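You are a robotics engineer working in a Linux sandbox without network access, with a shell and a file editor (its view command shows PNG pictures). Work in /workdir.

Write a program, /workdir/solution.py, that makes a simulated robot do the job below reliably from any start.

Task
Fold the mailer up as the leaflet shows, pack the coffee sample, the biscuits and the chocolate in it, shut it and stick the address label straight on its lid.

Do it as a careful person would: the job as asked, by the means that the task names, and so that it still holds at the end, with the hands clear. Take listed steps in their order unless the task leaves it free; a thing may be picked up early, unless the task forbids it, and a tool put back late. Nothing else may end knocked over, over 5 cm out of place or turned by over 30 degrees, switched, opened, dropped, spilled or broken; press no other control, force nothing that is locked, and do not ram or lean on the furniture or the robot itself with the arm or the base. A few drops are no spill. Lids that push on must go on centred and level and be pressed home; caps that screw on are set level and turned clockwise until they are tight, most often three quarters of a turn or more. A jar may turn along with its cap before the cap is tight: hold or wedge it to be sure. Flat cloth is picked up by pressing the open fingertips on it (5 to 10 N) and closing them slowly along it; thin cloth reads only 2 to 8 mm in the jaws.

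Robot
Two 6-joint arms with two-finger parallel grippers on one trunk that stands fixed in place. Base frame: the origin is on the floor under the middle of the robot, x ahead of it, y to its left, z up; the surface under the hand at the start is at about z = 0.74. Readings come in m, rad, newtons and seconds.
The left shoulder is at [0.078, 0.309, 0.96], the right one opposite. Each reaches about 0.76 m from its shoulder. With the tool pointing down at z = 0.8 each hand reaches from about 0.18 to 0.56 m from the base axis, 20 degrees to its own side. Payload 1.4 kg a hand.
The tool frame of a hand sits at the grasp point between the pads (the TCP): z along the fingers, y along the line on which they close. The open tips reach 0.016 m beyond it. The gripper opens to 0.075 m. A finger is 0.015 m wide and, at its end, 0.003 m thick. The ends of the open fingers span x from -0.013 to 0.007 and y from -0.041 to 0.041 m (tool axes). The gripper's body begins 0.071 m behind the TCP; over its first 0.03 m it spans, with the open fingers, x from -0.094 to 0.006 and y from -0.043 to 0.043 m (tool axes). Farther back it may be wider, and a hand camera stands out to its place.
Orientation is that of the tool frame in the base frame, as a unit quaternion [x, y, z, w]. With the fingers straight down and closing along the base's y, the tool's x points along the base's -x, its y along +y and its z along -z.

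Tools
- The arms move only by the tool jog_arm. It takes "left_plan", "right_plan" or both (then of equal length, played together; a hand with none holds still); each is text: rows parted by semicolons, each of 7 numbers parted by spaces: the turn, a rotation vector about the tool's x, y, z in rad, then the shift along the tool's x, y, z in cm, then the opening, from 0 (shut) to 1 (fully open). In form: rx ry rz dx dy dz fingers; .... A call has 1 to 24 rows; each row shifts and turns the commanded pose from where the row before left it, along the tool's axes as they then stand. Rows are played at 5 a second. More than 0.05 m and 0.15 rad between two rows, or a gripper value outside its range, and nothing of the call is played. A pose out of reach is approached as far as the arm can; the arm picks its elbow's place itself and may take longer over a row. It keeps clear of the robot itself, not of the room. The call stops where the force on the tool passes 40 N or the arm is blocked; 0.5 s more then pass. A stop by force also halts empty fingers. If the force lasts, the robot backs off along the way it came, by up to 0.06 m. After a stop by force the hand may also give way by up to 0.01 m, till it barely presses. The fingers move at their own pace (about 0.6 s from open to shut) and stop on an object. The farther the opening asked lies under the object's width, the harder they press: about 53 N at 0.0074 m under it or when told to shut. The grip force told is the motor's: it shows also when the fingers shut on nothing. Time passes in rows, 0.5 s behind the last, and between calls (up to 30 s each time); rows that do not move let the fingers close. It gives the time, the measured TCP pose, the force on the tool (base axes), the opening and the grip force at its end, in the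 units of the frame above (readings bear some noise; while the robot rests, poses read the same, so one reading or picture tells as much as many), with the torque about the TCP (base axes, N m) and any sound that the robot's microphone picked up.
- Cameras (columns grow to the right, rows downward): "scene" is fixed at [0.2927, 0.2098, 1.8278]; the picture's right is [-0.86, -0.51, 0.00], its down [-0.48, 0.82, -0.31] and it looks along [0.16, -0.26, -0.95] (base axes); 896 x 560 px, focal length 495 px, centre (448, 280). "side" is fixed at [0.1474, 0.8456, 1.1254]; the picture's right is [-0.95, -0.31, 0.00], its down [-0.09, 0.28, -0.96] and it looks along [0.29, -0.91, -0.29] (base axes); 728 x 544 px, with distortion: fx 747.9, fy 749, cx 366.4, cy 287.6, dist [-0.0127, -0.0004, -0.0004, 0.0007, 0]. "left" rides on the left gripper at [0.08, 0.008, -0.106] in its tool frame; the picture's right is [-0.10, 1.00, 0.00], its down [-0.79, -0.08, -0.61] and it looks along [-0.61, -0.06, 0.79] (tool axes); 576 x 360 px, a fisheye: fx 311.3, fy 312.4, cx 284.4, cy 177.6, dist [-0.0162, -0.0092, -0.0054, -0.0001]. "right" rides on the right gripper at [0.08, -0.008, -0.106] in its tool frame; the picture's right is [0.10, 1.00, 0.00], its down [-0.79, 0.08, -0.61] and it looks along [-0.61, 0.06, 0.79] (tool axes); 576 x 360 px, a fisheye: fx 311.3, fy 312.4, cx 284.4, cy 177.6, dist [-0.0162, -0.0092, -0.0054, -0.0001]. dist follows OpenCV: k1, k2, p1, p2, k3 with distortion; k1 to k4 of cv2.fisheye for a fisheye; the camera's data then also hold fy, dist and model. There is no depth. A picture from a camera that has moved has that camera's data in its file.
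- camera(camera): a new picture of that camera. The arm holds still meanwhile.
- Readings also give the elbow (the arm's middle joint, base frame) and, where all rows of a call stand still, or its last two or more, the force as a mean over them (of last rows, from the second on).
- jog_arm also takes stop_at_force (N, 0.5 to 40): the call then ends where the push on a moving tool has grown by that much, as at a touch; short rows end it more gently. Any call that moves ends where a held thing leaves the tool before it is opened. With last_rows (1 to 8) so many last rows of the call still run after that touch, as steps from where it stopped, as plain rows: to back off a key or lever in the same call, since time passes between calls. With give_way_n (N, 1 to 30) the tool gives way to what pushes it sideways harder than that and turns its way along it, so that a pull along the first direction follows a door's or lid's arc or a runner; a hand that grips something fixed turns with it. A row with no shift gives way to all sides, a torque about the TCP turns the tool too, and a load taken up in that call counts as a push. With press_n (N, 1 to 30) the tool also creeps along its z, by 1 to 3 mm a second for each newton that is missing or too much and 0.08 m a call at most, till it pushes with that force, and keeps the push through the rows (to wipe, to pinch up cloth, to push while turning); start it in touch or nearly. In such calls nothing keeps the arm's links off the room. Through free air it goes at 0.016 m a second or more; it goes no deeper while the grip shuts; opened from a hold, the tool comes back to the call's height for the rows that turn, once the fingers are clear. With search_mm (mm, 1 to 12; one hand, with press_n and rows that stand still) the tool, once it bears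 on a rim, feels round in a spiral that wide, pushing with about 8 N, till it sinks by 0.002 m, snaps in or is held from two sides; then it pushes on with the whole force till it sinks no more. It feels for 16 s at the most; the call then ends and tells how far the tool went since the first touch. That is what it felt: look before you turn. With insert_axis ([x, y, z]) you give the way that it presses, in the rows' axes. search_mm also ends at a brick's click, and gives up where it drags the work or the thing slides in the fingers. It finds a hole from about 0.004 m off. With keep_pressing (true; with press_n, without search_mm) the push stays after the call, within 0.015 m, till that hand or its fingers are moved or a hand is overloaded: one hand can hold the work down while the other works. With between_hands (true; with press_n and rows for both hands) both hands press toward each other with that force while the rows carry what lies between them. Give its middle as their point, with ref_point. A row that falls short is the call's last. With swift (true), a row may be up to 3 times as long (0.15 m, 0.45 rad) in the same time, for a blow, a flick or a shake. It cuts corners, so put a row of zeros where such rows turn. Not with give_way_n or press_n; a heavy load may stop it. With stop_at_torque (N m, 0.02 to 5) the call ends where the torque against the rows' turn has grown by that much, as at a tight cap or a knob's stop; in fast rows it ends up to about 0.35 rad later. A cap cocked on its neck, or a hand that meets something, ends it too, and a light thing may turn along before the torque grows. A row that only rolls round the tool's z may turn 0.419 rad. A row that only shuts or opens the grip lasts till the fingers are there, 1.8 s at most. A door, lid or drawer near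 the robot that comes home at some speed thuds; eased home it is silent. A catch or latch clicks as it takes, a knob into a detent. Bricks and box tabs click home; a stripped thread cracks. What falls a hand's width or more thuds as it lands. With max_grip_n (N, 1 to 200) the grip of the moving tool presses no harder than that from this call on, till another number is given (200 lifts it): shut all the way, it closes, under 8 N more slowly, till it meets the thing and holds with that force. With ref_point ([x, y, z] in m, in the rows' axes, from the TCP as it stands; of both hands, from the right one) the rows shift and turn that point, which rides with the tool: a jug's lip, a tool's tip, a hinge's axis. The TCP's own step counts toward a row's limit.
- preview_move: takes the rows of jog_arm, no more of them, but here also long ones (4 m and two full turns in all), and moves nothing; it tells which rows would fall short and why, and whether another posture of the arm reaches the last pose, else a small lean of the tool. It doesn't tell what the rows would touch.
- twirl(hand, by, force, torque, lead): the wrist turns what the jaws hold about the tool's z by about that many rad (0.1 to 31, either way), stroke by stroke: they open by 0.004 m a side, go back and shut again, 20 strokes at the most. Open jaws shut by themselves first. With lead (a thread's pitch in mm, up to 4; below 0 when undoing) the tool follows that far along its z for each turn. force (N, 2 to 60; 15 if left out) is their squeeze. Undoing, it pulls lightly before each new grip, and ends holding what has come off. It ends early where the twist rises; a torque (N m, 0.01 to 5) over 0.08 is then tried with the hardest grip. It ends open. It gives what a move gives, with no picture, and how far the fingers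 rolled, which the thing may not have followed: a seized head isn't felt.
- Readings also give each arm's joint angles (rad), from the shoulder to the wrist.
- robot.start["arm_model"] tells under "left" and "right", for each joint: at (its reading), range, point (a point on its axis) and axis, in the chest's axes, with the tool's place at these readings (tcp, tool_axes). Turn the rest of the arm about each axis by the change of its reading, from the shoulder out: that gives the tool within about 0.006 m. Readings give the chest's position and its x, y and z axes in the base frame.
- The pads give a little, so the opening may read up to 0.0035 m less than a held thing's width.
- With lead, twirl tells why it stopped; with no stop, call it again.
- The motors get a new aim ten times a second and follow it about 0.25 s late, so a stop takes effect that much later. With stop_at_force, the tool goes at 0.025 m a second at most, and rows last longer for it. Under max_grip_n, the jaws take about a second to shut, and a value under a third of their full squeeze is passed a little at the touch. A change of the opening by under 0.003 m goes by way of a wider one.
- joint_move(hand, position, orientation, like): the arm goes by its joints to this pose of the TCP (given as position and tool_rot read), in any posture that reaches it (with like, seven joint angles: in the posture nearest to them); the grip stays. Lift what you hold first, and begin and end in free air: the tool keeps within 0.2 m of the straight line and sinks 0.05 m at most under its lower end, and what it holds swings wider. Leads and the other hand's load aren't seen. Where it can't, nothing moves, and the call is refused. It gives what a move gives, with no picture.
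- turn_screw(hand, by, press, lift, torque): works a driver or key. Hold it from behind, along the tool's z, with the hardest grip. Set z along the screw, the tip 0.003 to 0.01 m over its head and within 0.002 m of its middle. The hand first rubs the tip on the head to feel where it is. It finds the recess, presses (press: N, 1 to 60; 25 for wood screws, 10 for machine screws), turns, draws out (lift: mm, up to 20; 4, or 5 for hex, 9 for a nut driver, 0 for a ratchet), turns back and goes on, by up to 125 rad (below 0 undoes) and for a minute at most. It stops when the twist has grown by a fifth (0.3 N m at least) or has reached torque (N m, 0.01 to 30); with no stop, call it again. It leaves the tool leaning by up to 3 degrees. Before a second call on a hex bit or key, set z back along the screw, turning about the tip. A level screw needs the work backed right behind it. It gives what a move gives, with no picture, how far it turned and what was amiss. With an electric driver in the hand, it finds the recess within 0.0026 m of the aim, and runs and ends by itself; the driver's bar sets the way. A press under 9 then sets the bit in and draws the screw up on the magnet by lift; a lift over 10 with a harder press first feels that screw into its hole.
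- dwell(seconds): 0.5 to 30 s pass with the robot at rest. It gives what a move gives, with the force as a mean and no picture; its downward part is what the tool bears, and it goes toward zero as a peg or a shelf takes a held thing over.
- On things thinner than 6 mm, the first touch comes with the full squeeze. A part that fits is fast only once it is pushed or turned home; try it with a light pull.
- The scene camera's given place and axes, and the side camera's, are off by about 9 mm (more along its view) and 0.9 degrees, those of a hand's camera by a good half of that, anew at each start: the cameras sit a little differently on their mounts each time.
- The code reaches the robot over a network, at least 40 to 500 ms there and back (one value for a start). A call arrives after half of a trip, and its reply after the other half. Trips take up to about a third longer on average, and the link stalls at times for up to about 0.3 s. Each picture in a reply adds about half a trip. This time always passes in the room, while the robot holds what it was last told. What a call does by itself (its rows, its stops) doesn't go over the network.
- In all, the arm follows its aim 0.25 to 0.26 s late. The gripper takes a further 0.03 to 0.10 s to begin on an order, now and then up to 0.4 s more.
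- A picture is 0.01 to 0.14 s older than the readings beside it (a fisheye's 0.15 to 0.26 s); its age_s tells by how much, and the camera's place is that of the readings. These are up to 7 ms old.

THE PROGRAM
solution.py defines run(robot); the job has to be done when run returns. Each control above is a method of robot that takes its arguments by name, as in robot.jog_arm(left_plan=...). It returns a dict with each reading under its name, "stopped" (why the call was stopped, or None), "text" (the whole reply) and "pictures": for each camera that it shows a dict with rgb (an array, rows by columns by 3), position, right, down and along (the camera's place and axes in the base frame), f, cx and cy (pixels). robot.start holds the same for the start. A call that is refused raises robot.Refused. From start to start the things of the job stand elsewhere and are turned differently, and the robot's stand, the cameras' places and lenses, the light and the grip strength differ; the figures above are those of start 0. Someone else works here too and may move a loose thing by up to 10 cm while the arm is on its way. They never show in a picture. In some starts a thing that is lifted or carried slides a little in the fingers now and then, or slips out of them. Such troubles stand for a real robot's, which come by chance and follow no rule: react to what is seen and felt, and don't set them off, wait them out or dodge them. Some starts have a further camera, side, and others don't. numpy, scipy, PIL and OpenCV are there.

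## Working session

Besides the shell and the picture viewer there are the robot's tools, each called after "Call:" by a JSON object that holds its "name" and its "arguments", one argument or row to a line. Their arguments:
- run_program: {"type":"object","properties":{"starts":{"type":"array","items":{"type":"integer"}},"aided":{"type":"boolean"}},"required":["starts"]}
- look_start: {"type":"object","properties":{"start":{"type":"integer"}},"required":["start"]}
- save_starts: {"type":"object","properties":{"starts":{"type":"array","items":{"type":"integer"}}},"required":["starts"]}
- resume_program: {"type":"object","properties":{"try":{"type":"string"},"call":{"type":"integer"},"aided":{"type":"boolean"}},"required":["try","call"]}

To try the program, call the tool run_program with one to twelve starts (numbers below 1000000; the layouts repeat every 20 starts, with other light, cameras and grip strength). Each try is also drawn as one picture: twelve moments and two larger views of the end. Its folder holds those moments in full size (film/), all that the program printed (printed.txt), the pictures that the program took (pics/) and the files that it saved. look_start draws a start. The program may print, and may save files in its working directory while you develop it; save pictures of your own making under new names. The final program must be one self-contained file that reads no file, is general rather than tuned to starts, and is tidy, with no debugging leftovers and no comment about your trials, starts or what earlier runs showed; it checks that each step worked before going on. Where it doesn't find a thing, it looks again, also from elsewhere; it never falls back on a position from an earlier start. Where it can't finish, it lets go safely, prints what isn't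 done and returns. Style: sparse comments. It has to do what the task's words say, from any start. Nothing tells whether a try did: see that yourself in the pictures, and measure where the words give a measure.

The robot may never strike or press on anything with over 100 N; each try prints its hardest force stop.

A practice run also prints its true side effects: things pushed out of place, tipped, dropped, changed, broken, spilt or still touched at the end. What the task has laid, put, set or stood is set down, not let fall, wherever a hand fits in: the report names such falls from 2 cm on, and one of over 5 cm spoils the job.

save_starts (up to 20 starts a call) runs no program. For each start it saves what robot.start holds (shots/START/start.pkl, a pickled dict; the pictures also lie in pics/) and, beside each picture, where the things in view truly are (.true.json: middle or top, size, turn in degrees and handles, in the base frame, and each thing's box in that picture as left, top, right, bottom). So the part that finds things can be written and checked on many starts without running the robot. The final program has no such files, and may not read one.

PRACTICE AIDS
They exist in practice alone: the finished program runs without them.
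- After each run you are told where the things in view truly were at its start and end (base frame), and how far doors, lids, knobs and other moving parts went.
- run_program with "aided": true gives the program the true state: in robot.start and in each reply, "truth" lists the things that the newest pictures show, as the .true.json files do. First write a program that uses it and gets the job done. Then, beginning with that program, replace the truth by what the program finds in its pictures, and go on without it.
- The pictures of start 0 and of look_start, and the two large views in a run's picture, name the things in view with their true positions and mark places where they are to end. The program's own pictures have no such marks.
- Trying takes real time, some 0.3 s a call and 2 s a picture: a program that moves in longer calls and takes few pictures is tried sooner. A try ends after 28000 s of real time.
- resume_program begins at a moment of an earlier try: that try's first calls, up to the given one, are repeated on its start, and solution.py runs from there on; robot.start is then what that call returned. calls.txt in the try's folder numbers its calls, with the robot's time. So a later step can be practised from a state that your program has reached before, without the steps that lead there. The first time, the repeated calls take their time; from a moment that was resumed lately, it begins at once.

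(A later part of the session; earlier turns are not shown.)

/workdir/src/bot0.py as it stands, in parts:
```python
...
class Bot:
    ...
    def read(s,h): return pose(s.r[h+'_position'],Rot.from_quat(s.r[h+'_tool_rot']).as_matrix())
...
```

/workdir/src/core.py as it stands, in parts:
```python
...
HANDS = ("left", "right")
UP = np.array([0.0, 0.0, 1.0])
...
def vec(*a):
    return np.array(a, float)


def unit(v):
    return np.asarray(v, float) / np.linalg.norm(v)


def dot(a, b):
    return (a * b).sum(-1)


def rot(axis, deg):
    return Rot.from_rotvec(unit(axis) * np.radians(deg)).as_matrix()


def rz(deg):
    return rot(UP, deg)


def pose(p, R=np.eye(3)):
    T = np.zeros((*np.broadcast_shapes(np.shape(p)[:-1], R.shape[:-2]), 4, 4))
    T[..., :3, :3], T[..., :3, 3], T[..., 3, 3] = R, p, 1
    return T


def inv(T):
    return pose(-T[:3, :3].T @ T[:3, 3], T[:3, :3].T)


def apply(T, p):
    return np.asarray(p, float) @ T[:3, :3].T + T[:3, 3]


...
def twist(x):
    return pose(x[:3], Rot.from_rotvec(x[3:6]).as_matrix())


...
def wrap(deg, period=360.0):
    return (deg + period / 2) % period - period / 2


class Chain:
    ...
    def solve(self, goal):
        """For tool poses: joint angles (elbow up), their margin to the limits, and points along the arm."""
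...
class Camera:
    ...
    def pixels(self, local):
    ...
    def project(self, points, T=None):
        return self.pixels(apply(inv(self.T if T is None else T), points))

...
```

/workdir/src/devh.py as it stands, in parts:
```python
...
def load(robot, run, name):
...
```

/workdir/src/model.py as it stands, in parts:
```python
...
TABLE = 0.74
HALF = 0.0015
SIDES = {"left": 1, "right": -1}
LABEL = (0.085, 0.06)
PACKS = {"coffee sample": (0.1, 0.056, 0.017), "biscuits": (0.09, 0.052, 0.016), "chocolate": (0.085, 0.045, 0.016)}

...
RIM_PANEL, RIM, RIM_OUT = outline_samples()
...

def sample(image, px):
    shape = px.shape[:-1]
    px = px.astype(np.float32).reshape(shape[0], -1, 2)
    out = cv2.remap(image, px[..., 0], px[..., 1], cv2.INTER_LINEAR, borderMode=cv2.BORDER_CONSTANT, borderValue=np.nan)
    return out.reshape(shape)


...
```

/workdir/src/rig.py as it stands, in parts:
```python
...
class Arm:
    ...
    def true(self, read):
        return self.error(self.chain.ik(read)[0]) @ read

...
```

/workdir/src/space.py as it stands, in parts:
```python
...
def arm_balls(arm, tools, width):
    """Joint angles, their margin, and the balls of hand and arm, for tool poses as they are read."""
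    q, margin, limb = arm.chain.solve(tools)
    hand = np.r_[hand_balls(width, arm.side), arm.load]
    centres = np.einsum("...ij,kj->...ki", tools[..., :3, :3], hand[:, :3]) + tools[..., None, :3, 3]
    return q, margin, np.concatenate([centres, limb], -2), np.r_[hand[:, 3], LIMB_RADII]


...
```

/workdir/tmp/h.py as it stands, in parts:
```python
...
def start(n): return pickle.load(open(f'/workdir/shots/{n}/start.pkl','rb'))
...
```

```bash
cd /workdir && cp -r src tmp/src_v1 && python3 - <<'EOF'
s=open('src/model.py').read()
i=s.index('def sample(image, px):')
open('src/model.py','w').write(s[:i].rstrip()+'''


def rim_points(placed, panel=RIM_PANEL, local=RIM):
    return np.einsum("nij,nj->ni", placed[panel, :3, :3], local) + placed[panel, :3, 3]
''')
EOF
cat > src/see.py <<'EOF'


def on_table(x, y, yaw, height=HALF):
    return pose((x, y, TABLE + height), rz(yaw))


def heading(d):
    return np.degrees(np.arctan2(d[1], d[0]))


def rectangle(a, b):
    return np.array([(-a, -b), (a, -b), (a, b), (-a, b)]) / 2


def corners(size):
    return np.array([(*p, z * size[2] / 2) for z in (-1, 1) for p in rectangle(*size[:2])])


def sample(image, px):
    shape = px.shape[:-1]
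    px = px.astype(np.float32).reshape(shape[0], -1, 2)
    out = cv2.remap(image, px[..., 0], px[..., 1], cv2.INTER_LINEAR, borderMode=cv2.BORDER_CONSTANT, borderValue=np.nan)
    return out.reshape(shape)


def grid(lo, hi, step, z):
    a, b = np.meshgrid(np.arange(lo[0], hi[0], step), np.arange(lo[1], hi[1], step), indexing="ij")
    return np.stack([a, b, 0 * a + z], -1)


def ramp(x, zero, one):
    return np.clip((x - zero) / (one - zero), -1, 1)


class View(Camera):
    """A picture with its colours taken relative to the table top's, and the robot blanked out."""

    def prepare(self, balls):
        f = cv2.GaussianBlur(self.rgb.astype(np.float32), (0, 0), 0.7) + 4
        hidden = np.zeros(f.shape[:2], np.uint8)
        local = apply(inv(self.T), balls[:, :3])
        for p, r in zip(local, balls[:, 3]):
            far = np.linalg.norm(p)
            if p[2] > 0.3 * far and far > 1.5 * r:
                ring = p + r * np.array([rot(p, a) for a in range(0, 360, 45)]) @ unit(np.cross(p, (1, 0, 0)))
                cv2.fillConvexPoly(hidden, cv2.convexHull(self.pixels(ring).round().astype(np.int32)), 1)
        f[cv2.dilate(hidden, np.ones((7, 7), np.uint8)) > 0] = np.nan
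        maps = np.log([f[..., 0] / f[..., 1], f[..., 1] / f[..., 2], f.mean(2)])
        table = np.array([sample(m, self.project(grid((0.2, -0.6), (0.75, 0.5), 0.01, TABLE))).ravel() for m in maps])
        table = table[:, np.isfinite(table[2])]
        wood = np.median(table[:, table[2] >= np.median(table[2])], 1) if table.size else np.nanmedian(maps, (1, 2))
        self.red, self.yellow, self.light = maps - wood[:, None, None]
        dark = cv2.morphologyEx((self.light < -0.95).astype(np.uint8), cv2.MORPH_OPEN, np.ones((4, 4), np.uint8))
        self.brown = np.where(cv2.dilate(dark, np.ones((7, 7), np.uint8)) > 0, np.nan, self.red + self.yellow).astype(np.float32)

    def evidence(self, name):
        """From -1 to 1: how much each pixel looks like the named thing."""
        red, yellow, light = self.red, self.yellow, self.light
        if name == "card":
            return ramp(self.brown, 0.13, 0.21)
        if name == "coffee sample":
            return ramp(red - yellow, 0.22, 0.45)
        if name == "biscuits":
            return ramp(np.maximum(red + 0.25, yellow + 0.19), 0, -0.13)
        if name == "chocolate":
            return np.minimum(ramp(yellow - 2.3 * np.abs(red), 0.06, 0.25), ramp(yellow, 0.2, 0.4))
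        if name == "board":
            return np.where(np.abs(red) + np.abs(yellow) > 0.55, 0, ramp(red + yellow, -0.12, -0.2)) + 0 * red
        return np.minimum(ramp(red + yellow, -0.07, -0.15), ramp(light, *((-0.1, 0.1) if name == "label" else (-0.6, -0.4))))

    def match(self, image, faces, z, centre, span, yaws, step, rim=4):
        """The place and score of the best match of a shape, given as convex sets of points about the height z."""
        size = int(max(np.linalg.norm(face, axis=1).max() for face in faces) * 1.6 / step) + rim
        lo, hi = vec(*centre) - span - size * step, vec(*centre) + span + size * step
        top = np.nan_to_num(sample(image.astype(np.float32), self.project(grid(lo, hi, step, z))))
        eye, best = self.T[:3, 3] - vec(*centre, z), (None, -np.inf)
        for yaw in yaws:
            mask = np.zeros((2 * size + 1,) * 2, np.uint8)
            for face in faces:
                p = face @ rz(yaw).T
                flat = eye[:2] + (p - eye)[:, :2] * eye[2] / np.maximum(eye[2] - p[:, 2:], 0.01)
                cv2.fillConvexPoly(mask, cv2.convexHull(np.round(flat[:, ::-1] / step + size).astype(np.int32)), 1)
            template = (2.0 * mask - cv2.dilate(mask, np.ones((2 * rim + 1,) * 2, np.uint8))).astype(np.float32)
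            score = cv2.matchTemplate(top, template, cv2.TM_CCORR) / np.abs(template).sum()
            i, j = np.unravel_index(score.argmax(), score.shape)
            if score[i, j] > best[1]:
                best = pose((*(lo + step * vec(i + size, j + size)), z), rz(yaw)), score[i, j]
        return best


def find_steps(image, px, n, reach, signed=True, cap=0.3):
    """Where, within reach along n, the image falls most clearly; and by how much (nan where it is hidden)."""
    s = np.arange(-reach - 4, reach + 4.1, 0.5)
    profile = sample(image, px[:, None] + s[None, :, None] * n[:, None])
    total, bad = np.nan_to_num(profile).cumsum(1), np.isnan(profile).cumsum(1)
    fall = (2 * total[:, 7:-8] - total[:, :-15] - total[:, 14:-1]) / 7
    fall = np.where(bad[:, 14:-1] > bad[:, :-15], -1, np.where(np.reshape(signed, (-1, 1)), fall, np.abs(fall)))
    at, rows = s[7:-8] + 0.25, np.arange(len(px))
    best = np.argmax(np.minimum(fall, cap) * (1 - 0.3 * (at / (reach + 1)) ** 2), 1)
    near = np.clip(best[:, None] + np.arange(-3, 4), 0, len(at) - 1)
    peak = np.maximum(fall[rows[:, None], near] - 0.7 * fall[rows, best][:, None], 0) + 1e-9
    shift = (peak * at[near]).sum(1) / peak.sum(1)
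    return px + shift[:, None] * n, np.where(fall[:, len(at) // 2] == -1, np.nan, fall[rows, best])


def fit_edges(match, x, sigma, reaches):
    """Fits x so that predicted edges lie on seen ones; match(x, reach) gives the misses as a function of x.

    Returns x, its information matrix, and how many edge points agree of how many are in view."""
    prior, x, sigma = np.array(x, float), np.array(x, float), np.array(sigma, float)
    for reach in reaches:
        misses, seen = match(x, reach)
        r = misses(x)
        J = np.array([(misses(x + d) - r) * 100 for d in np.diag(sigma) / 100]).T
        z = np.zeros(len(x))
        for scale in np.geomspace(reach, max(0.6, reach / 6), 6):
            w = 0.3 / (1 + ((r + J @ z) / scale) ** 2) ** 2 / max(1, reach / 6) ** 2
            H = (J * w[:, None]).T @ J
            z = -np.linalg.solve(H + np.eye(len(x)), J.T @ (w * r) + (x - prior) / sigma)
        x = x + z * sigma
    return x, H / np.outer(sigma, sigma), int((np.abs(misses(x)) < 1.5).sum()), seen


def fit_solid(view, image, frame, size, reaches, sigma=(0.01, 0.01, 0, 0, 0, 0.15)):
    """The frame of a flat cuboid whose outline the image shows, and the share of the outline that agrees."""
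    free = np.flatnonzero(sigma)

    def placed(x):
        return frame @ twist(np.eye(6)[free].T @ x)

    def match(x, reach):
        T, ends = placed(x), corners(size)
        local = apply(inv(view.T) @ T, ends)
        flat = local @ Rot.align_vectors([UP], [local.mean(0)])[0].as_matrix().T
        ends = ends[cv2.convexHull((1000 * flat[:, :2] / flat[:, 2:]).astype(np.float32), returnPoints=False)[:, 0]]
        lines = [np.linspace(a, b, int(np.linalg.norm(b - a) / 0.003))[1:-1] for a, b in zip(ends, np.roll(ends, -1, 0))]
        points = np.concatenate([line[:-1] for line in lines])
        px = view.project(apply(T, points))
        t = view.project(apply(T, np.concatenate([line[1:] for line in lines]))) - px
        n = np.c_[t[:, 1], -t[:, 0]] / np.linalg.norm(t, axis=1, keepdims=True)
        target, strength = find_steps(image.astype(np.float32), px, n, reach, cap=1.2)
        good = np.nan_to_num(strength) > 0.35
        return lambda x: dot(view.project(apply(placed(x), points)) - target, n)[good], np.isfinite(strength).sum()

    x, _, agree, seen = fit_edges(match, np.zeros(len(free)), np.array(sigma)[free], reaches)
    return placed(x), agree / max(seen, 40)


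def find_pack(view, name, z, centre=(0.5, 0.0), span=(0.33, 0.62)):
    size, image = PACKS[name], view.evidence(name)
    px = 0.004 * view.f[0] / np.linalg.norm(view.T[:3, 3] - vec(*centre, z))
    filled = cv2.morphologyEx(np.nan_to_num(image), cv2.MORPH_CLOSE, cv2.getStructuringElement(cv2.MORPH_ELLIPSE, (int(4 * px) * 2 + 1,) * 2))
    frame, score = view.match(filled, [corners(size)], z + size[2] / 2, centre, vec(*span), range(0, 180, 6), 0.004, rim=2)
    frame, share = fit_solid(view, image, frame, size, np.maximum(px * vec(2, 1.5, 1, 0.5), 2).round())
    return frame, score, share


def find_label(view, centre=(0.45, -0.2), span=(0.3, 0.5)):
    image, z = view.evidence("label"), TABLE + FEEDER[2]
    px = 0.004 * view.f[0] / np.linalg.norm(view.T[:3, 3] - vec(*centre, z))
    frame, score = view.match(image, [corners(LABEL)], z, centre, vec(*span), range(-75, 76, 5), 0.004, rim=2)
    frame, share = fit_solid(view, image, frame, LABEL, np.maximum(px * vec(2, 1.5, 1, 0.5), 2).round())
    return frame, score, share
EOF
sed -i 's/^LABEL = (0.085, 0.06)/LABEL, FEEDER, BOARD = (0.085, 0.06, 0.0), (0.118, 0.12, 0.075), (0.29, 0.16, 0.008)/' src/model.py
cat > tmp/t1.py <<'EOF'
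import pickle,json,glob,sys
for m in ('core','model','see','rig','space'): exec(open(f'/workdir/src/{m}.py').read())
def truth(n):
    T={}
    for f in glob.glob(f'/workdir/shots/{n}/pics/*.true.json'):
        j=json.load(open(f))
        for t in (j if isinstance(j,list) else j.get('things',j)): T[t['name']]=t
    return T
def views(n):
    S=pickle.load(open(f'/workdir/shots/{n}/start.pkl','rb')); B=[]
    for h in HANDS:
        a=Arm(h,S); _,_,c,r=arm_balls(a,a.read,a.width); B.append(np.c_[c,r])
    out={}
    for c in ('scene','left','right'):
        v=View(S['pictures'][c]); v.prepare(np.concatenate(B)); out[c]=v
    return out
if __name__=='__main__':
  import time
  for n in range(20):
    v=views(n)['scene']; T=truth(n); s='%2d'%n; t0=time.time()
    for k in PACKS:
        F,sc,sh=find_pack(v,k,0.748); t=T[k]
        s+=' | %s %s %4.1f %.2f %.2f'%(k[:3],((F[:2,3]-t['centre'][:2])*1e3).round(),wrap(heading(F[:3,0])-t['yaw'],180),sc,sh)
    F,sc,sh=find_label(v); t=T['address label']
    s+=' | lab %s %4.1f %.2f %.2f'%(((F[:2,3]-t['centre'][:2])*1e3).round(),wrap(heading(F[:3,0])-t['yaw']-90),sc,sh)
    print(s,'%.1f'%(time.time()-t0))
EOF
python3 tmp/t1.py
```

```text
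 0 | cof [4. 1.]  0.0 0.53 0.59 | bis [5. 1.] -0.3 0.28 0.65 | cho [5. 2.]  0.1 0.55 0.72 | lab [-154. -112.] 29.1 0.34 0.75 0.5
 1 | cof [18.  3.]  0.7 0.49 0.70 | bis [15.  2.]  1.1 0.34 1.00 | cho [16.  4.]  1.0 0.66 1.00 | lab [17.  7.]  0.4 0.70 1.00 0.5
 2 | cof [ 5. -8.] -2.2 0.45 0.98 | bis [ 4. -9.] -0.4 0.46 0.97 | cho [  6. -11.] -0.8 0.68 0.95 | lab [ -65. -143.]  3.0 0.40 0.60 0.4
 3 | cof [-3. 20.]  1.0 0.49 1.00 | bis [-3. 19.]  1.2 0.26 0.81 | cho [-2. 18.]  1.5 0.34 0.72 | lab [ 0. 31.]  0.9 0.48 1.00 0.4
 4 | cof [-2. 19.]  0.6 0.39 0.51 | bis [-4. 20.]  2.5 0.18 0.90 | cho [-3. 22.]  0.8 0.54 1.00 | lab [-1.  9.]  0.3 0.63 1.00 0.4
 5 | cof [13.  8.] -0.8 0.43 0.59 | bis [13. 11.] -0.6 0.45 0.72 | cho [12. 12.] -1.2 0.59 0.74 | lab [ 5. 10.] -1.2 0.66 1.00 0.4
 6 | cof [ 16. -21.]  0.2 0.60 0.90 | bis [ 16. -20.]  0.3 0.60 1.00 | cho [ 16. -21.]  0.1 0.79 1.00 | lab [ 12. -21.] -0.5 0.57 0.66 0.5
 7 | cof [  4. -18.] -0.3 0.42 0.87 | bis [  5. -19.]  0.6 0.43 1.00 | cho [  6. -19.]  0.6 0.88 1.00 | lab [-248. -320.] 35.6 0.43 0.71 0.5
 8 | cof [ -5. -11.]  0.3 0.27 1.00 | bis [ -4. -11.]  1.1 0.20 1.00 | cho [-2. -8.]  0.9 0.69 1.00 | lab [-111. -165.] 69.0 0.57 0.53 0.5
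 9 | cof [ 10. -12.] -1.1 0.63 0.81 | bis [  9. -11.] -0.4 0.44 0.80 | cho [  9. -10.] -0.1 0.48 0.88 | lab [  5. -21.] -0.5 0.74 0.88 0.5
10 | cof [ -1. -12.] -1.2 0.57 1.00 | bis [ -0. -12.] -0.8 0.43 1.00 | cho [ -0. -11.] -0.4 0.48 0.99 | lab [ -3. -12.] -0.4 0.67 1.00 0.5
11 | cof [-2.  1.]  1.5 0.62 0.88 | bis [1. 2.]  1.4 0.57 0.95 | cho [1. 3.]  1.1 0.76 1.00 | lab [-0. -7.] -0.8 0.73 0.99 0.4
12 | cof [-10.  23.]  0.2 0.40 1.00 | bis [-11.  23.]  0.5 0.39 1.00 | cho [-11.  23.]  0.3 0.84 1.00 | lab [-11.  30.] -0.0 0.75 1.00 0.4
13 | cof [14.  9.]  0.0 0.59 0.64 | bis [14. 10.]  0.3 0.35 0.78 | cho [14. 11.]  0.2 0.39 0.72 | lab [10. 11.] -0.6 0.57 0.92 0.4
14 | cof [9. 4.]  1.1 0.34 0.61 | bis [9. 3.]  0.4 0.19 0.66 | cho [9. 3.]  0.4 0.50 1.00 | lab [15. -3.]  0.5 0.61 1.00 0.4
15 | cof [ 4. -9.] -1.2 0.59 1.00 | bis [ 3. -8.]  0.2 0.51 1.00 | cho [ 2. -7.]  0.9 0.87 1.00 | lab [14. -7.]  1.3 0.55 0.88 0.4
16 | cof [-9.  5.] -0.3 0.54 1.00 | bis [-9.  6.]  0.7 0.53 1.00 | cho [-10.   5.]  0.7 0.73 1.00 | lab [-7.  8.]  0.4 0.70 1.00 0.4
17 | cof [-32.   0.] -0.5 0.78 1.00 | bis [-31.   2.] -0.1 0.73 1.00 | cho [-30.   3.] -0.6 0.77 1.00 | lab [-34.   3.] -0.6 0.61 1.00 0.5
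18 | cof [ -6. -10.]  0.2 0.66 0.85 | bis [ -5. -13.]  1.0 0.50 1.00 | cho [ -5. -13.]  0.3 0.47 0.92 | lab [ -2. -16.] -0.3 0.63 1.00 0.5
19 | cof [-19. -17.]  0.1 0.44 1.00 | bis [-21. -18.]  0.7 0.57 1.00 | cho [-21. -19.]  1.0 0.83 1.00 | lab [-17. -14.] -0.3 0.70 1.00 0.4
```

```bash
cd /workdir && python3 - <<'EOF'
s=open('src/see.py').read()
i=s.index('def find_pack(view')
s=s[:i]+'''def spread(view, point, length):
    """A round kernel whose radius is a length at a point."""
    r = int(length * view.f[0] / np.linalg.norm(view.T[:3, 3] - point)) + 1
    return cv2.getStructuringElement(cv2.MORPH_ELLIPSE, (2 * r + 1,) * 2)


def find_solid(view, image, size, z, centre, span, yaws):
    """The frame of a cuboid with its middle at the height z, or None."""
    kernel = spread(view, (*centre, z), 0.004)
    filled = cv2.morphologyEx(np.nan_to_num(image), cv2.MORPH_CLOSE, kernel)
    frame, score = view.match(filled, [corners(size)], z, centre, vec(*span), yaws, 0.004, rim=2)
    if score < 0.3:
        return None
    frame, share = fit_solid(view, image, frame, size, np.maximum(len(kernel) * vec(1, 0.7, 0.4, 0.25), 2).round())
    note("     solid", size[0], score, share) if VERBOSE else None
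    return frame if share > 0.6 else None


def find_pack(view, name, bottom, centre=(0.5, 0.0), span=(0.33, 0.62)):
    colour, z = view.evidence(name), bottom + PACKS[name][2] / 2
    near = cv2.dilate((colour > 0.5).astype(np.uint8), spread(view, (*centre, z), 0.03))
    image = np.where(near, np.maximum(colour, view.evidence("label")), colour)
    return find_solid(view, image, PACKS[name], z, centre, span, range(0, 180, 6))


def find_label(view, centre=(0.5, 0.0), span=(0.22, 0.68)):
    """The label on its dark feeder, with its x from the free end to the far one."""
    z = TABLE + FEEDER[2]
    near = cv2.dilate((view.light < -0.7).astype(np.uint8), spread(view, (*centre, z), 0.035))
    frame = find_solid(view, np.where(near, view.evidence("label"), -1), LABEL, z, centre, span, range(-75, 76, 5))
    if frame is not None:
        around = [(0.055 + 0.02 * k, 0.01 * j, 0) for k in range(2) for j in range(-4, 5)]
        around += [(0.01 * k, s * 0.043, 0) for k in range(5) for s in (-1, 1)]
        if np.mean(sample(view.light, view.project(apply(frame, around))) < -0.6) > 0.6:
            return frame


def find_leaflet(view):
    """The frame at the middle of the leaflet's lower edge."""
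    sheet, frame = apply(LEANING, corners(LEAFLET)), pose((0.65, 0, TABLE))
    for span in ((0.2, 0.45), (0.05, 0.05)):
        lower = sheet * (0.35, 1, 0.35)
        frame, score = view.match(view.evidence("pale"), [lower], TABLE, frame[:2, 3], vec(*span), range(-45, 46, 3), 0.005, rim=5)
    return frame if score > 0.25 else None


def find_clutter(view):
    """Outlines of large coloured things on the table."""
    lo, step = vec(0.2, -0.8), 0.005
    top = sample(np.abs(view.red - 0.7 * view.yellow), view.project(grid(lo, (0.85, 0.8), step, TABLE + 0.02)))
    mask = cv2.morphologyEx((top > 0.3).astype(np.uint8), cv2.MORPH_OPEN, np.ones((9, 9), np.uint8))
    ways = np.array([rz(a)[:2, 0] for a in range(0, 360, 45)])
    for contour in cv2.findContours(mask, cv2.RETR_EXTERNAL, cv2.CHAIN_APPROX_SIMPLE)[0]:
        if cv2.contourArea(contour) * step ** 2 > 0.009:
            reach = (ways @ (lo + step * contour[:, 0, ::-1]).T).max(1) + 0.005
            yield np.array([np.linalg.solve(ways[[k - 1, k]], reach[[k - 1, k]]) for k in range(8)])
'''
open('src/see.py','w').write(s)
s=open('src/model.py').read()
s=s.replace('PACKS = {','LEAFLET = (0.297, 0.42, 0.004)\nLEANING = pose(0 * UP, rot((0, -1, 0), 62)) @ pose((LEAFLET[0] / 2, 0, 0))\nPACKS = {')
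open('src/model.py','w').write(s)
s=open('tmp/t1.py').read()
s=s[:s.index("if __name__")]+'''
VERBOSE=False
def note(*a): print(*[("%.2f" % x if isinstance(x, float) else x) for x in a],end=' ')
if __name__=='__main__':
  import time
  ims=[]
  for n in range(20):
    V=views(n); v=V['scene']; T=truth(n); s='%2d'%n; t0=time.time(); im=v.rgb.copy()
    def draw(P,c=(255,0,255)): cv2.polylines(im,[(v.project(P)*8).round().astype(np.int32)],True,c,1,cv2.LINE_AA,3)
    for k in PACKS:
        F=find_pack(v,k,0.748); t=T[k]
        s+=' | %s %s %4.1f'%(k[:3],((F[:2,3]-t['centre'][:2])*1e3).round(),wrap(heading(F[:3,0])-t['yaw'],180)) if F is not None else ' | NONE'
    F=find_label(v); t=T['address label']
    s+=' | lab %s %4.1f'%(((F[:2,3]-t['centre'][:2])*1e3).round(),wrap(heading(F[:3,0])-t['yaw']-90)) if F is not None else ' | NONE'
    F=find_solid(v,v.evidence('board'),BOARD,TABLE+.004,(.5,0),(.25,.55),range(0,180,4))
    if F is not None: draw(apply(F,corners(BOARD)[4:]))
    else: s+=' NOBOARD'
    F=find_leaflet(v)
    if F is not None: draw(apply(F@LEANING,corners(LEAFLET)[4:])); s+=' leaf %s %.0f'%(F[:2,3].round(2),heading(F[:3,0]))
    for o in find_clutter(v): draw(np.c_[o,o[:,0]*0+.76])
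    print(s,'%.1f'%(time.time()-t0)); ims.append(cv2.resize(im,None,fx=.39,fy=.39,interpolation=cv2.INTER_AREA))
  cv2.imwrite('/workdir/tmp/m.png',np.vstack([np.hstack(ims[k:k+4]) for k in range(0,20,4)])[...,::-1])
'''
open('tmp/t1.py','w').write(s)
EOF
python3 tmp/t1.py
```

```text
 0 | NONE | bis [4. 1.] -0.5 | cho [5. 2.]  0.2 | NONE leaf [ 0.82 -0.1 ] -9 1.1
 1 | cof [17.  3.]  0.1 | bis [16.  3.]  0.3 | cho [16.  4.]  0.8 | lab [17.  7.]  0.5 leaf [0.76 0.03] -15 0.8
 2 | cof [ 5. -8.] -2.0 | bis [ 4. -9.] -0.3 | cho [  6. -11.] -0.8 | NONE leaf [ 0.8 -0.2] -3 0.8
 3 | cof [-3. 20.]  0.8 | bis [-3. 18.]  0.7 | cho [-2. 18.]  1.6 | lab [ 0. 31.]  1.0 leaf [ 0.8  -0.04] 12 0.8
 4 | cof [-5. 24.] -2.1 | bis [-4. 21.]  0.4 | cho [-3. 22.]  0.5 | lab [0. 9.] -0.1 leaf [ 0.86 -0.16] 12 0.9
 5 | cof [13.  9.] -2.1 | bis [13. 11.] -0.5 | cho [12. 12.] -0.9 | lab [ 6. 10.] -1.3 leaf [ 0.75 -0.08] 12 0.9
 6 | cof [ 16. -21.]  0.0 | bis [ 16. -20.]  0.3 | cho [ 16. -21.]  0.1 | lab [ 12. -21.] -0.7 leaf [ 0.77 -0.11] -3 0.8
 7 | cof [  4. -18.] -0.3 | bis [  5. -19.]  0.7 | cho [  5. -19.]  0.6 | NONE leaf [0.78 0.05] -6 0.9
 8 | cof [ -5. -11.]  0.3 | bis [ -4. -11.]  1.2 | cho [-2. -8.]  0.9 | NONE leaf [0.78 0.01] -6 1.0
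 9 | cof [ 10. -12.] -1.5 | bis [  9. -11.] -0.3 | cho [  9. -10.] -0.1 | lab [  6. -22.] -0.7 leaf [ 0.82 -0.12] -3 0.9
10 | cof [ -1. -12.] -0.6 | bis [ -1. -11.] -0.6 | cho [ -1. -11.] -0.3 | lab [ -3. -12.] -0.4 leaf [ 0.81 -0.08] -6 0.9
11 | cof [-2.  1.]  1.4 | bis [1. 2.]  1.0 | cho [1. 3.]  1.2 | lab [ 1. -7.] -0.1 leaf [0.76 0.04] 0 0.9
12 | cof [-10.  23.]  0.4 | bis [-11.  23.]  0.4 | cho [-11.  23.]  0.3 | lab [-11.  30.] -0.0 leaf [ 0.84 -0.14] 6 0.9
13 | cof [15.  9.] -0.2 | bis [13. 10.]  0.5 | cho [14. 11.]  0.5 | lab [10. 11.] -0.4 leaf [ 0.75 -0.19] 0 1.0
14 | cof [9. 4.]  1.1 | bis [9. 4.]  0.1 | cho [9. 3.]  0.3 | lab [15. -3.]  0.4 NOBOARD leaf [ 0.84 -0.14] -12 0.9
15 | cof [ 4. -9.] -1.1 | bis [ 3. -8.]  0.2 | cho [ 2. -7.]  1.0 | lab [14. -7.]  1.3 leaf [ 0.76 -0.2 ] 18 0.8
16 | cof [-9.  5.] -0.3 | bis [-9.  6.]  0.7 | cho [-10.   5.]  0.8 | lab [-7.  8.]  0.4 leaf [ 0.84 -0.04] 6 1.0
17 | cof [-32.   0.] -0.5 | bis [-31.   1.] -0.2 | cho [-30.   3.] -0.6 | lab [-34.   3.] -0.6 leaf [ 0.76 -0.09] -6 0.9
18 | cof [ -6. -11.]  0.4 | bis [ -6. -13.]  0.6 | cho [ -5. -13.]  0.1 | lab [ -2. -16.] -0.3 leaf [ 0.84 -0.17] -9 0.9
19 | cof [-19. -17.]  0.2 | bis [-21. -18.]  0.6 | cho [-21. -19.]  1.0 | lab [-17. -14.] -0.3 leaf [0.86 0.03] -6 0.8
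```

View /workdir/tmp/m.png

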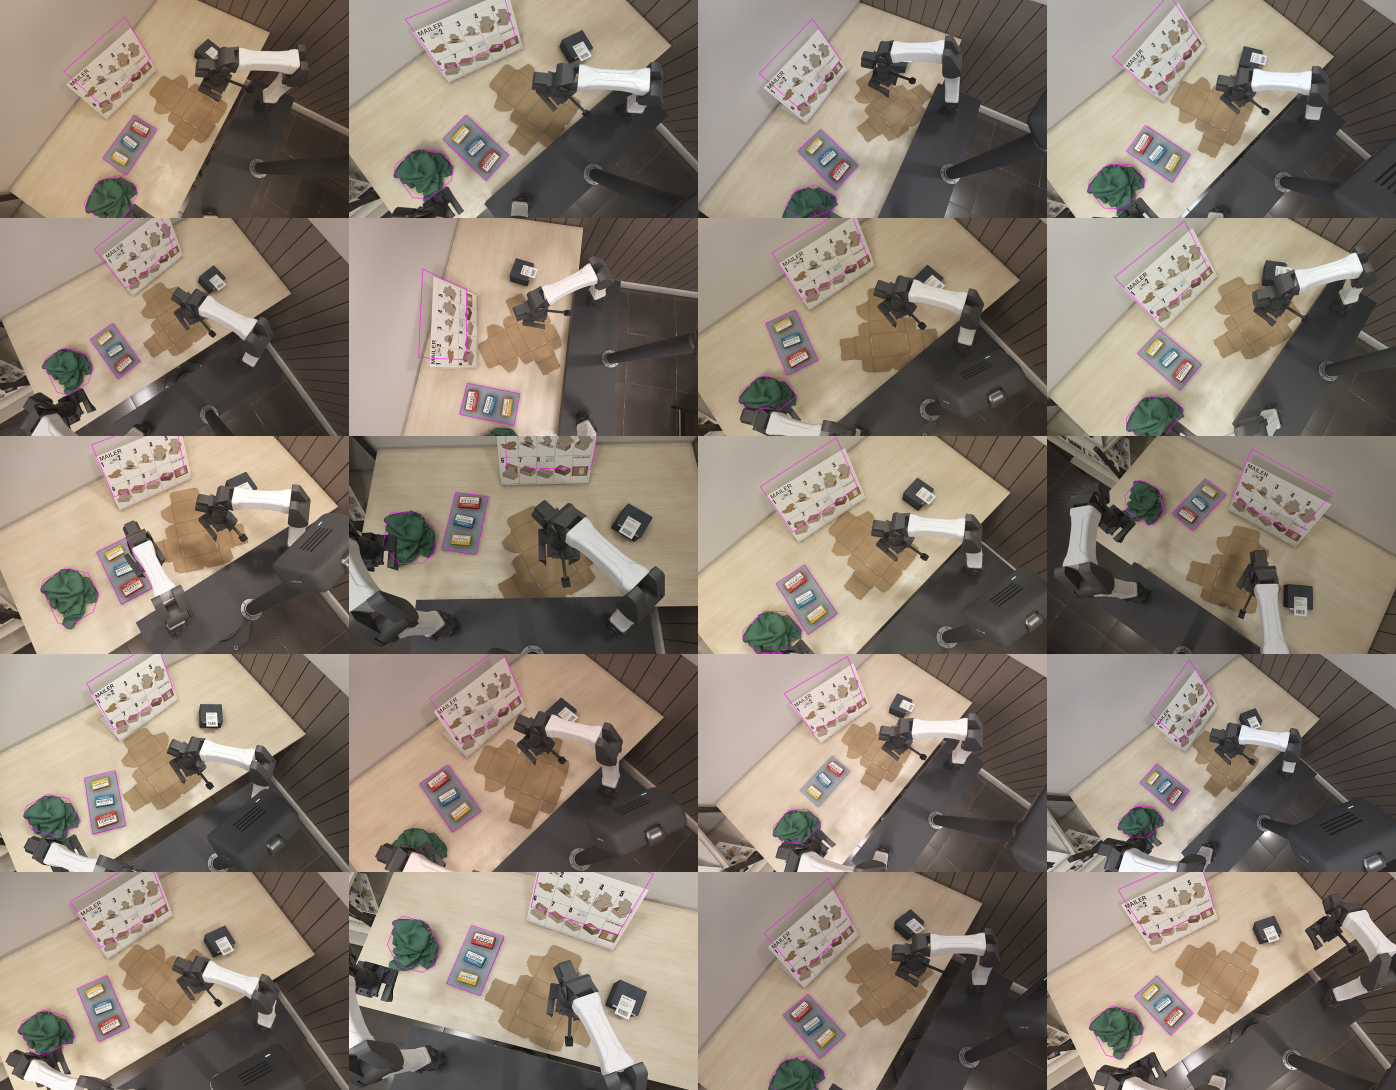

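```bash
cd /workdir && python3 - <<'EOF'
s=open('src/see.py').read()
s=s.replace('''    for span in ((0.2, 0.45), (0.05, 0.05)):
        lower = sheet * (0.35, 1, 0.35)
        frame, score = view.match(view.evidence("pale"), [lower], TABLE,''','''    image = cv2.morphologyEx(np.nan_to_num(view.evidence("pale")), cv2.MORPH_CLOSE, spread(view, frame[:3, 3], 0.025))
    for span in ((0.2, 0.45), (0.05, 0.05)):
        frame, score = view.match(image, [sheet * (0.5, 1, 0.5)], TABLE,''')
s=s.replace('''    return frame if score > 0.25 else None''','''    note("     leaflet", score) if VERBOSE else None
    return frame if score > 0.25 else None''')
s=s.replace("table[2] >= np.median(table[2])","table[2] >= np.percentile(table[2], 30)")
open('src/see.py','w').write(s)
EOF
sed -i 's/^VERBOSE=False/VERBOSE=True/; s/    print(s,/    print("\\n",s[-30:],/' tmp/t1.py; python3 tmp/t1.py | sed 's/      */ /g' | paste - - | cut -c1-200
```

```text
 solid 0.10 0.75557697 0.59 solid 0.09 0.66649 0.85 solid 0.09 0.7265202 0.83 solid 0.09 0.33236605 0.42 solid 0.29 0.63939553 1.00 leaflet 0.5305141 	 1 | NONE leaf [ 0.75 -0.05] -9 1.2
 solid 0.10 0.7722332 0.90 solid 0.09 0.7653334 1.00 solid 0.09 0.7198843 1.00 solid 0.09 0.82834435 0.99 solid 0.29 0.69000983 1.00 leaflet 0.52832717 	  7.]  0.5 leaf [0.7  0.04] -12 0.9
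 solid 0.10 0.70649844 0.95 solid 0.09 0.8053199 1.00 solid 0.09 0.72302556 0.95 solid 0.09 0.30452752 0.45 solid 0.29 0.64848953 1.00 leaflet 0.47748628 	 8 | NONE leaf [ 0.72 -0.15] -3 0.7
 solid 0.10 0.7128183 1.00 solid 0.09 0.67421937 0.83 solid 0.09 0.60742116 0.72 solid 0.09 0.4852881 0.64 solid 0.29 0.62274915 0.82 leaflet 0.50461215 	 0.]  1.1 leaf [ 0.77 -0.02] -3 0.8
 solid 0.10 0.71153104 0.67 solid 0.09 0.74676734 1.00 solid 0.09 0.7276665 1.00 solid 0.09 0.7606751 1.00 solid 0.29 0.64173704 1.00 leaflet 0.47935647 	 9.]  0.1 leaf [ 0.82 -0.15] -6 0.8
 solid 0.10 0.7926202 0.81 solid 0.09 0.7654042 0.94 solid 0.09 0.6591638 0.79 solid 0.09 0.7849188 0.96 solid 0.29 0.6450394 1.00 leaflet 0.40426898 	 0.] -1.3 leaf [ 0.72 -0.03] -3 0.8
 solid 0.10 0.7836911 0.98 solid 0.09 0.808746 1.00 solid 0.09 0.7744482 1.00 solid 0.09 0.49751106 0.61 solid 0.29 0.6817525 1.00 leaflet 0.51741564 	 -21.] -0.6 leaf [ 0.7 -0.1] -3 0.9
 solid 0.10 0.71590465 0.86 solid 0.09 0.70622516 1.00 solid 0.09 0.77896196 1.00 solid 0.09 0.46645883 0.82 solid 0.29 0.64594567 1.00 leaflet 0.42933384 	 -26.] -0.2 leaf [0.71 0.05] -3 0.8
 solid 0.10 0.5608673 1.00 solid 0.09 0.5365189 1.00 solid 0.09 0.7055646 1.00 solid 0.09 0.51913977 0.64 solid 0.29 0.41343287 1.00 leaflet 0.43076852 	 .9 | NONE leaf [0.75 0.02] -18 1.0
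 solid 0.10 0.74331987 0.91 solid 0.09 0.78274363 0.99 solid 0.09 0.7233696 0.79 solid 0.09 0.87603736 1.00 solid 0.29 0.7092952 1.00 leaflet 0.57182646 	 22.] -0.8 leaf [ 0.72 -0.09] 0 1.1
 solid 0.10 0.726149 1.00 solid 0.09 0.6772381 0.87 solid 0.09 0.6641139 0.78 solid 0.09 0.83198464 1.00 solid 0.29 0.63281906 0.83 leaflet 0.4258068 	 2.] -0.5 leaf [ 0.74 -0.07] -6 1.1
 solid 0.10 0.78585964 0.80 solid 0.09 0.7928942 1.00 solid 0.09 0.7644244 0.97 solid 0.09 0.8610962 0.99 solid 0.29 0.65863097 1.00 leaflet 0.43422806 	 . -7.] -0.1 leaf [0.69 0.01] 3 0.7
 solid 0.10 0.7369388 1.00 solid 0.09 0.7323032 1.00 solid 0.09 0.75917137 1.00 solid 0.09 0.8549602 1.00 solid 0.29 0.65527195 0.82 leaflet 0.4283492 	 30.] -0.1 leaf [ 0.77 -0.12] 9 0.8
 solid 0.10 0.75800776 0.83 solid 0.09 0.73457825 0.72 solid 0.09 0.7040873 0.72 solid 0.09 0.6495825 0.79 solid 0.29 0.65882105 1.00 leaflet 0.48631355 	 .] -0.2 leaf [ 0.73 -0.16] -12 0.8
 solid 0.10 0.64599496 0.61 solid 0.09 0.62632453 0.95 solid 0.09 0.5834291 0.99 solid 0.09 0.7106242 0.98 solid 0.29 0.5620235 1.00 leaflet 0.381614 	 . -3.]  0.4 leaf [0.55 0.2 ] 0 0.7
 solid 0.10 0.7218748 1.00 solid 0.09 0.7946152 1.00 solid 0.09 0.73393285 1.00 solid 0.09 0.71676135 0.89 solid 0.29 0.6454224 1.00 leaflet 0.4284349 	 -7.]  1.3 leaf [ 0.72 -0.15] 0 0.7
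 solid 0.10 0.73710823 1.00 solid 0.09 0.71549493 1.00 solid 0.09 0.7201695 1.00 solid 0.09 0.8327501 1.00 solid 0.29 0.6617285 0.83 leaflet 0.5945513 	  8.]  0.4 leaf [ 0.78 -0.04] 6 0.8
 solid 0.10 0.7023745 1.00 solid 0.09 0.7359398 1.00 solid 0.09 0.73274326 1.00 solid 0.09 0.7581281 1.00 solid 0.29 0.6248941 0.77 leaflet 0.38027352 	 3.] -0.6 leaf [ 0.69 -0.08] -6 0.8
 solid 0.10 0.7650632 0.89 solid 0.09 0.8162735 0.85 solid 0.09 0.68422335 0.77 solid 0.09 0.7835016 1.00 solid 0.29 0.6586672 0.95 leaflet 0.5072806 	 6.] -0.2 leaf [ 0.77 -0.12] -9 0.8
 solid 0.10 0.7244395 1.00 solid 0.09 0.68526644 1.00 solid 0.09 0.72517854 1.00 solid 0.09 0.845238 1.00 solid 0.29 0.6375647 0.59 leaflet 0.44433412 	 .3 NOBOARD leaf [0.78 0.05] -3 1.0
```

View /workdir/tmp/m.png

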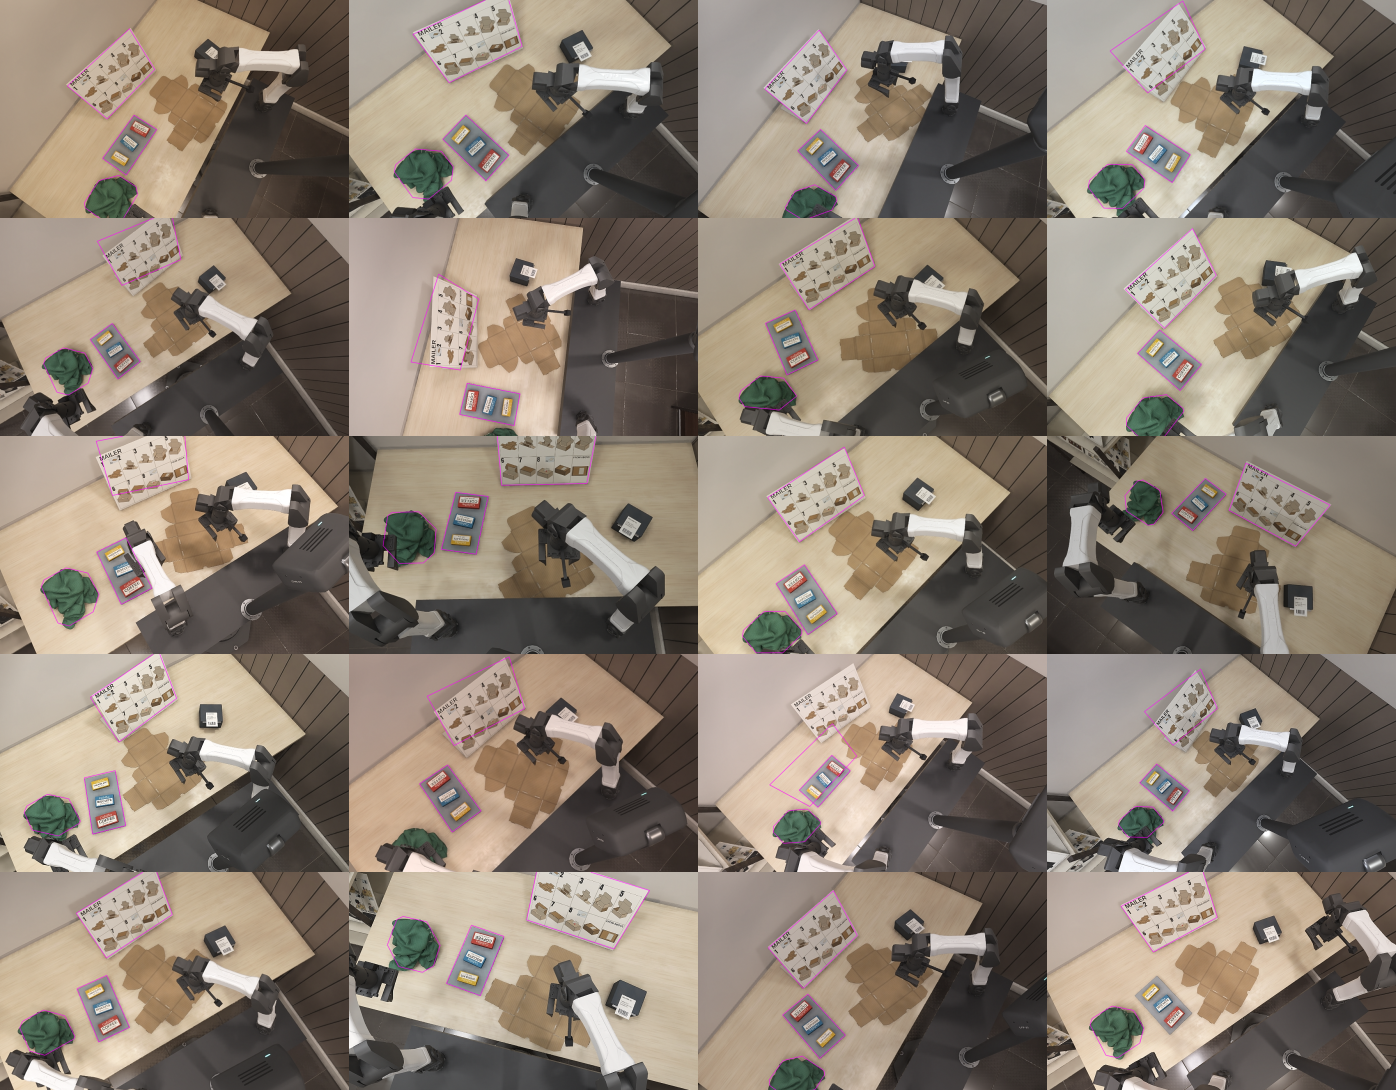

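```bash
cd /workdir && python3 - <<'EOF'
s=open('src/see.py').read()
i,j=s.index('def find_leaflet'),s.index('def find_clutter')
s=s[:i]+'''def find_leaflet(view):
    """The frame of the leaning sheet, found by its print and then by its pale edge."""
    frame = pose((0.65, 0, TABLE))
    kernel = spread(view, frame[:3, 3], 0.03)
    light, tint = np.nan_to_num(view.light), np.nan_to_num(view.red + view.yellow)
    ground = cv2.morphologyEx(light, cv2.MORPH_CLOSE, kernel)
    pale = -cv2.morphologyEx(cv2.medianBlur(tint, 5), cv2.MORPH_OPEN, kernel)
    ink = (ground - light > 0.3) & (pale > 0.08) & (np.abs(view.red - 0.7 * view.yellow) < 0.2)
    inked = cv2.morphologyEx(ink.astype(np.uint8), cv2.MORPH_CLOSE, kernel)
    image = (2.0 * inked - 1 + ramp(pale, 0.08, 0.14)) / 2
    for span in ((0.2, 0.45), (0.05, 0.05)):
        frame, score = view.match(image, [apply(LEANING, corners(LEAFLET))], TABLE, frame[:2, 3], vec(*span), range(-45, 46, 3), 0.005, rim=5)
    frame, share = fit_solid(view, 8 * pale, frame, LEAFLET, (16, 10, 6, 4), (0.03, 0.03, 0, 0, 0, 0.15), LEANING)
    note("     leaflet", score, share) if VERBOSE else None
    return frame if score > 0.25 else None


'''+s[j:]
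s=s.replace("sigma=(0.01, 0.01, 0, 0, 0, 0.15)):","sigma=(0.01, 0.01, 0, 0, 0, 0.15), within=np.eye(4)):").replace("T, ends = placed(x), corners(size)","T, ends = placed(x), apply(within, corners(size))")
s=s.replace('''    if score < 0.3:
        return None''','''    if score < 0.35:
        return None''').replace("return frame if share > 0.6 else None","return frame if share + score > 1.1 else None")
s=s.replace('''note("     solid", size[0], score, share)''','''note("     solid", float(score), share)''').replace('leaflet", score','leaflet", float(score)')
open('src/see.py','w').write(s)
EOF
python3 tmp/t1.py | sed 's/      */ /g; s/solid//g' | paste - - | cut -c1-200
```

```text
  0.76 0.59  0.67 0.85  0.73 0.83  0.64 1.00 leaflet 0.40 0.52 	  | NONE leaf [ 0.74 -0.05] -10 1.4
  0.77 0.90  0.77 1.00  0.72 1.00  0.83 0.99  0.69 1.00 leaflet 0.40 0.67 	  7.]  0.5 leaf [0.69 0.04] -14 1.2
  0.71 0.95  0.81 1.00  0.72 0.95  0.65 1.00 leaflet 0.46 0.46 	 8 | NONE leaf [ 0.72 -0.15] -4 1.2
  0.71 1.00  0.67 0.83  0.61 0.72  0.49 0.64  0.62 0.82 leaflet 0.42 0.54 	 0.]  1.1 leaf [ 0.72 -0.04] 13 1.4
  0.71 0.67  0.75 1.00  0.73 1.00  0.76 1.00  0.64 1.00 leaflet 0.41 0.49 	 9.]  0.1 leaf [ 0.78 -0.17] 10 1.4
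  0.79 0.81  0.77 0.94  0.66 0.79  0.78 0.96  0.65 1.00 leaflet 0.47 0.57 	 0.] -1.3 leaf [ 0.68 -0.05] 11 1.2
  0.78 0.98  0.81 1.00  0.77 1.00  0.50 0.61  0.68 1.00 leaflet 0.46 0.57 	 -21.] -0.6 leaf [ 0.7 -0.1] -2 1.5
  0.72 0.86  0.71 1.00  0.78 1.00  0.47 0.82  0.65 1.00 leaflet 0.34 0.54 	 -26.] -0.2 leaf [0.71 0.05] -4 1.3
  0.56 1.00  0.54 1.00  0.71 1.00  0.52 0.64  0.41 1.00 leaflet 0.38 0.55 	 0.9 | NONE leaf [0.7  0.02] -4 1.6
  0.74 0.91  0.78 0.99  0.72 0.79  0.88 1.00  0.71 1.00 leaflet 0.37 0.68 	 22.] -0.8 leaf [ 0.73 -0.1 ] 0 1.4
  0.73 1.00  0.68 0.87  0.66 0.78  0.83 1.00  0.63 0.83 leaflet 0.46 0.67 	 2.] -0.5 leaf [ 0.74 -0.06] -8 1.6
  0.79 0.80  0.79 1.00  0.76 0.97  0.86 0.99  0.66 1.00 leaflet 0.41 0.50 	 . -7.] -0.1 leaf [0.69 0.01] 2 1.6
  0.74 1.00  0.73 1.00  0.76 1.00  0.85 1.00  0.66 0.82 leaflet 0.44 0.50 	 30.] -0.1 leaf [ 0.76 -0.12] 8 1.8
  0.76 0.83  0.73 0.72  0.70 0.72  0.65 0.79  0.66 1.00 leaflet 0.54 0.57 	 11.] -0.2 leaf [ 0.68 -0.16] 2 1.9
  0.65 0.61  0.63 0.95  0.58 0.99  0.71 0.98  0.56 1.00 leaflet 0.20 0.62 	  3.]  0.2 | lab [15. -3.]  0.4 1.6
  0.72 1.00  0.79 1.00  0.73 1.00  0.72 0.89  0.65 1.00 leaflet 0.39 0.49 	 7.]  1.3 leaf [ 0.68 -0.17] 16 1.5
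  0.74 1.00  0.72 1.00  0.72 1.00  0.83 1.00  0.66 0.83 leaflet 0.47 0.68 	  8.]  0.4 leaf [ 0.77 -0.04] 7 1.8
  0.70 1.00  0.74 1.00  0.73 1.00  0.76 1.00  0.62 0.77 leaflet 0.25 0.58 	 .] -0.6 | lab [-34.   3.] -0.6 1.8
  0.77 0.89  0.82 0.85  0.68 0.77  0.78 1.00  0.66 0.95 leaflet 0.53 0.53 	 6.] -0.2 leaf [ 0.76 -0.13] -9 1.8
  0.72 1.00  0.69 1.00  0.73 1.00  0.85 1.00  0.64 0.59 leaflet 0.32 0.56 	 -14.] -0.3 leaf [0.78 0.05] -5 1.8
```

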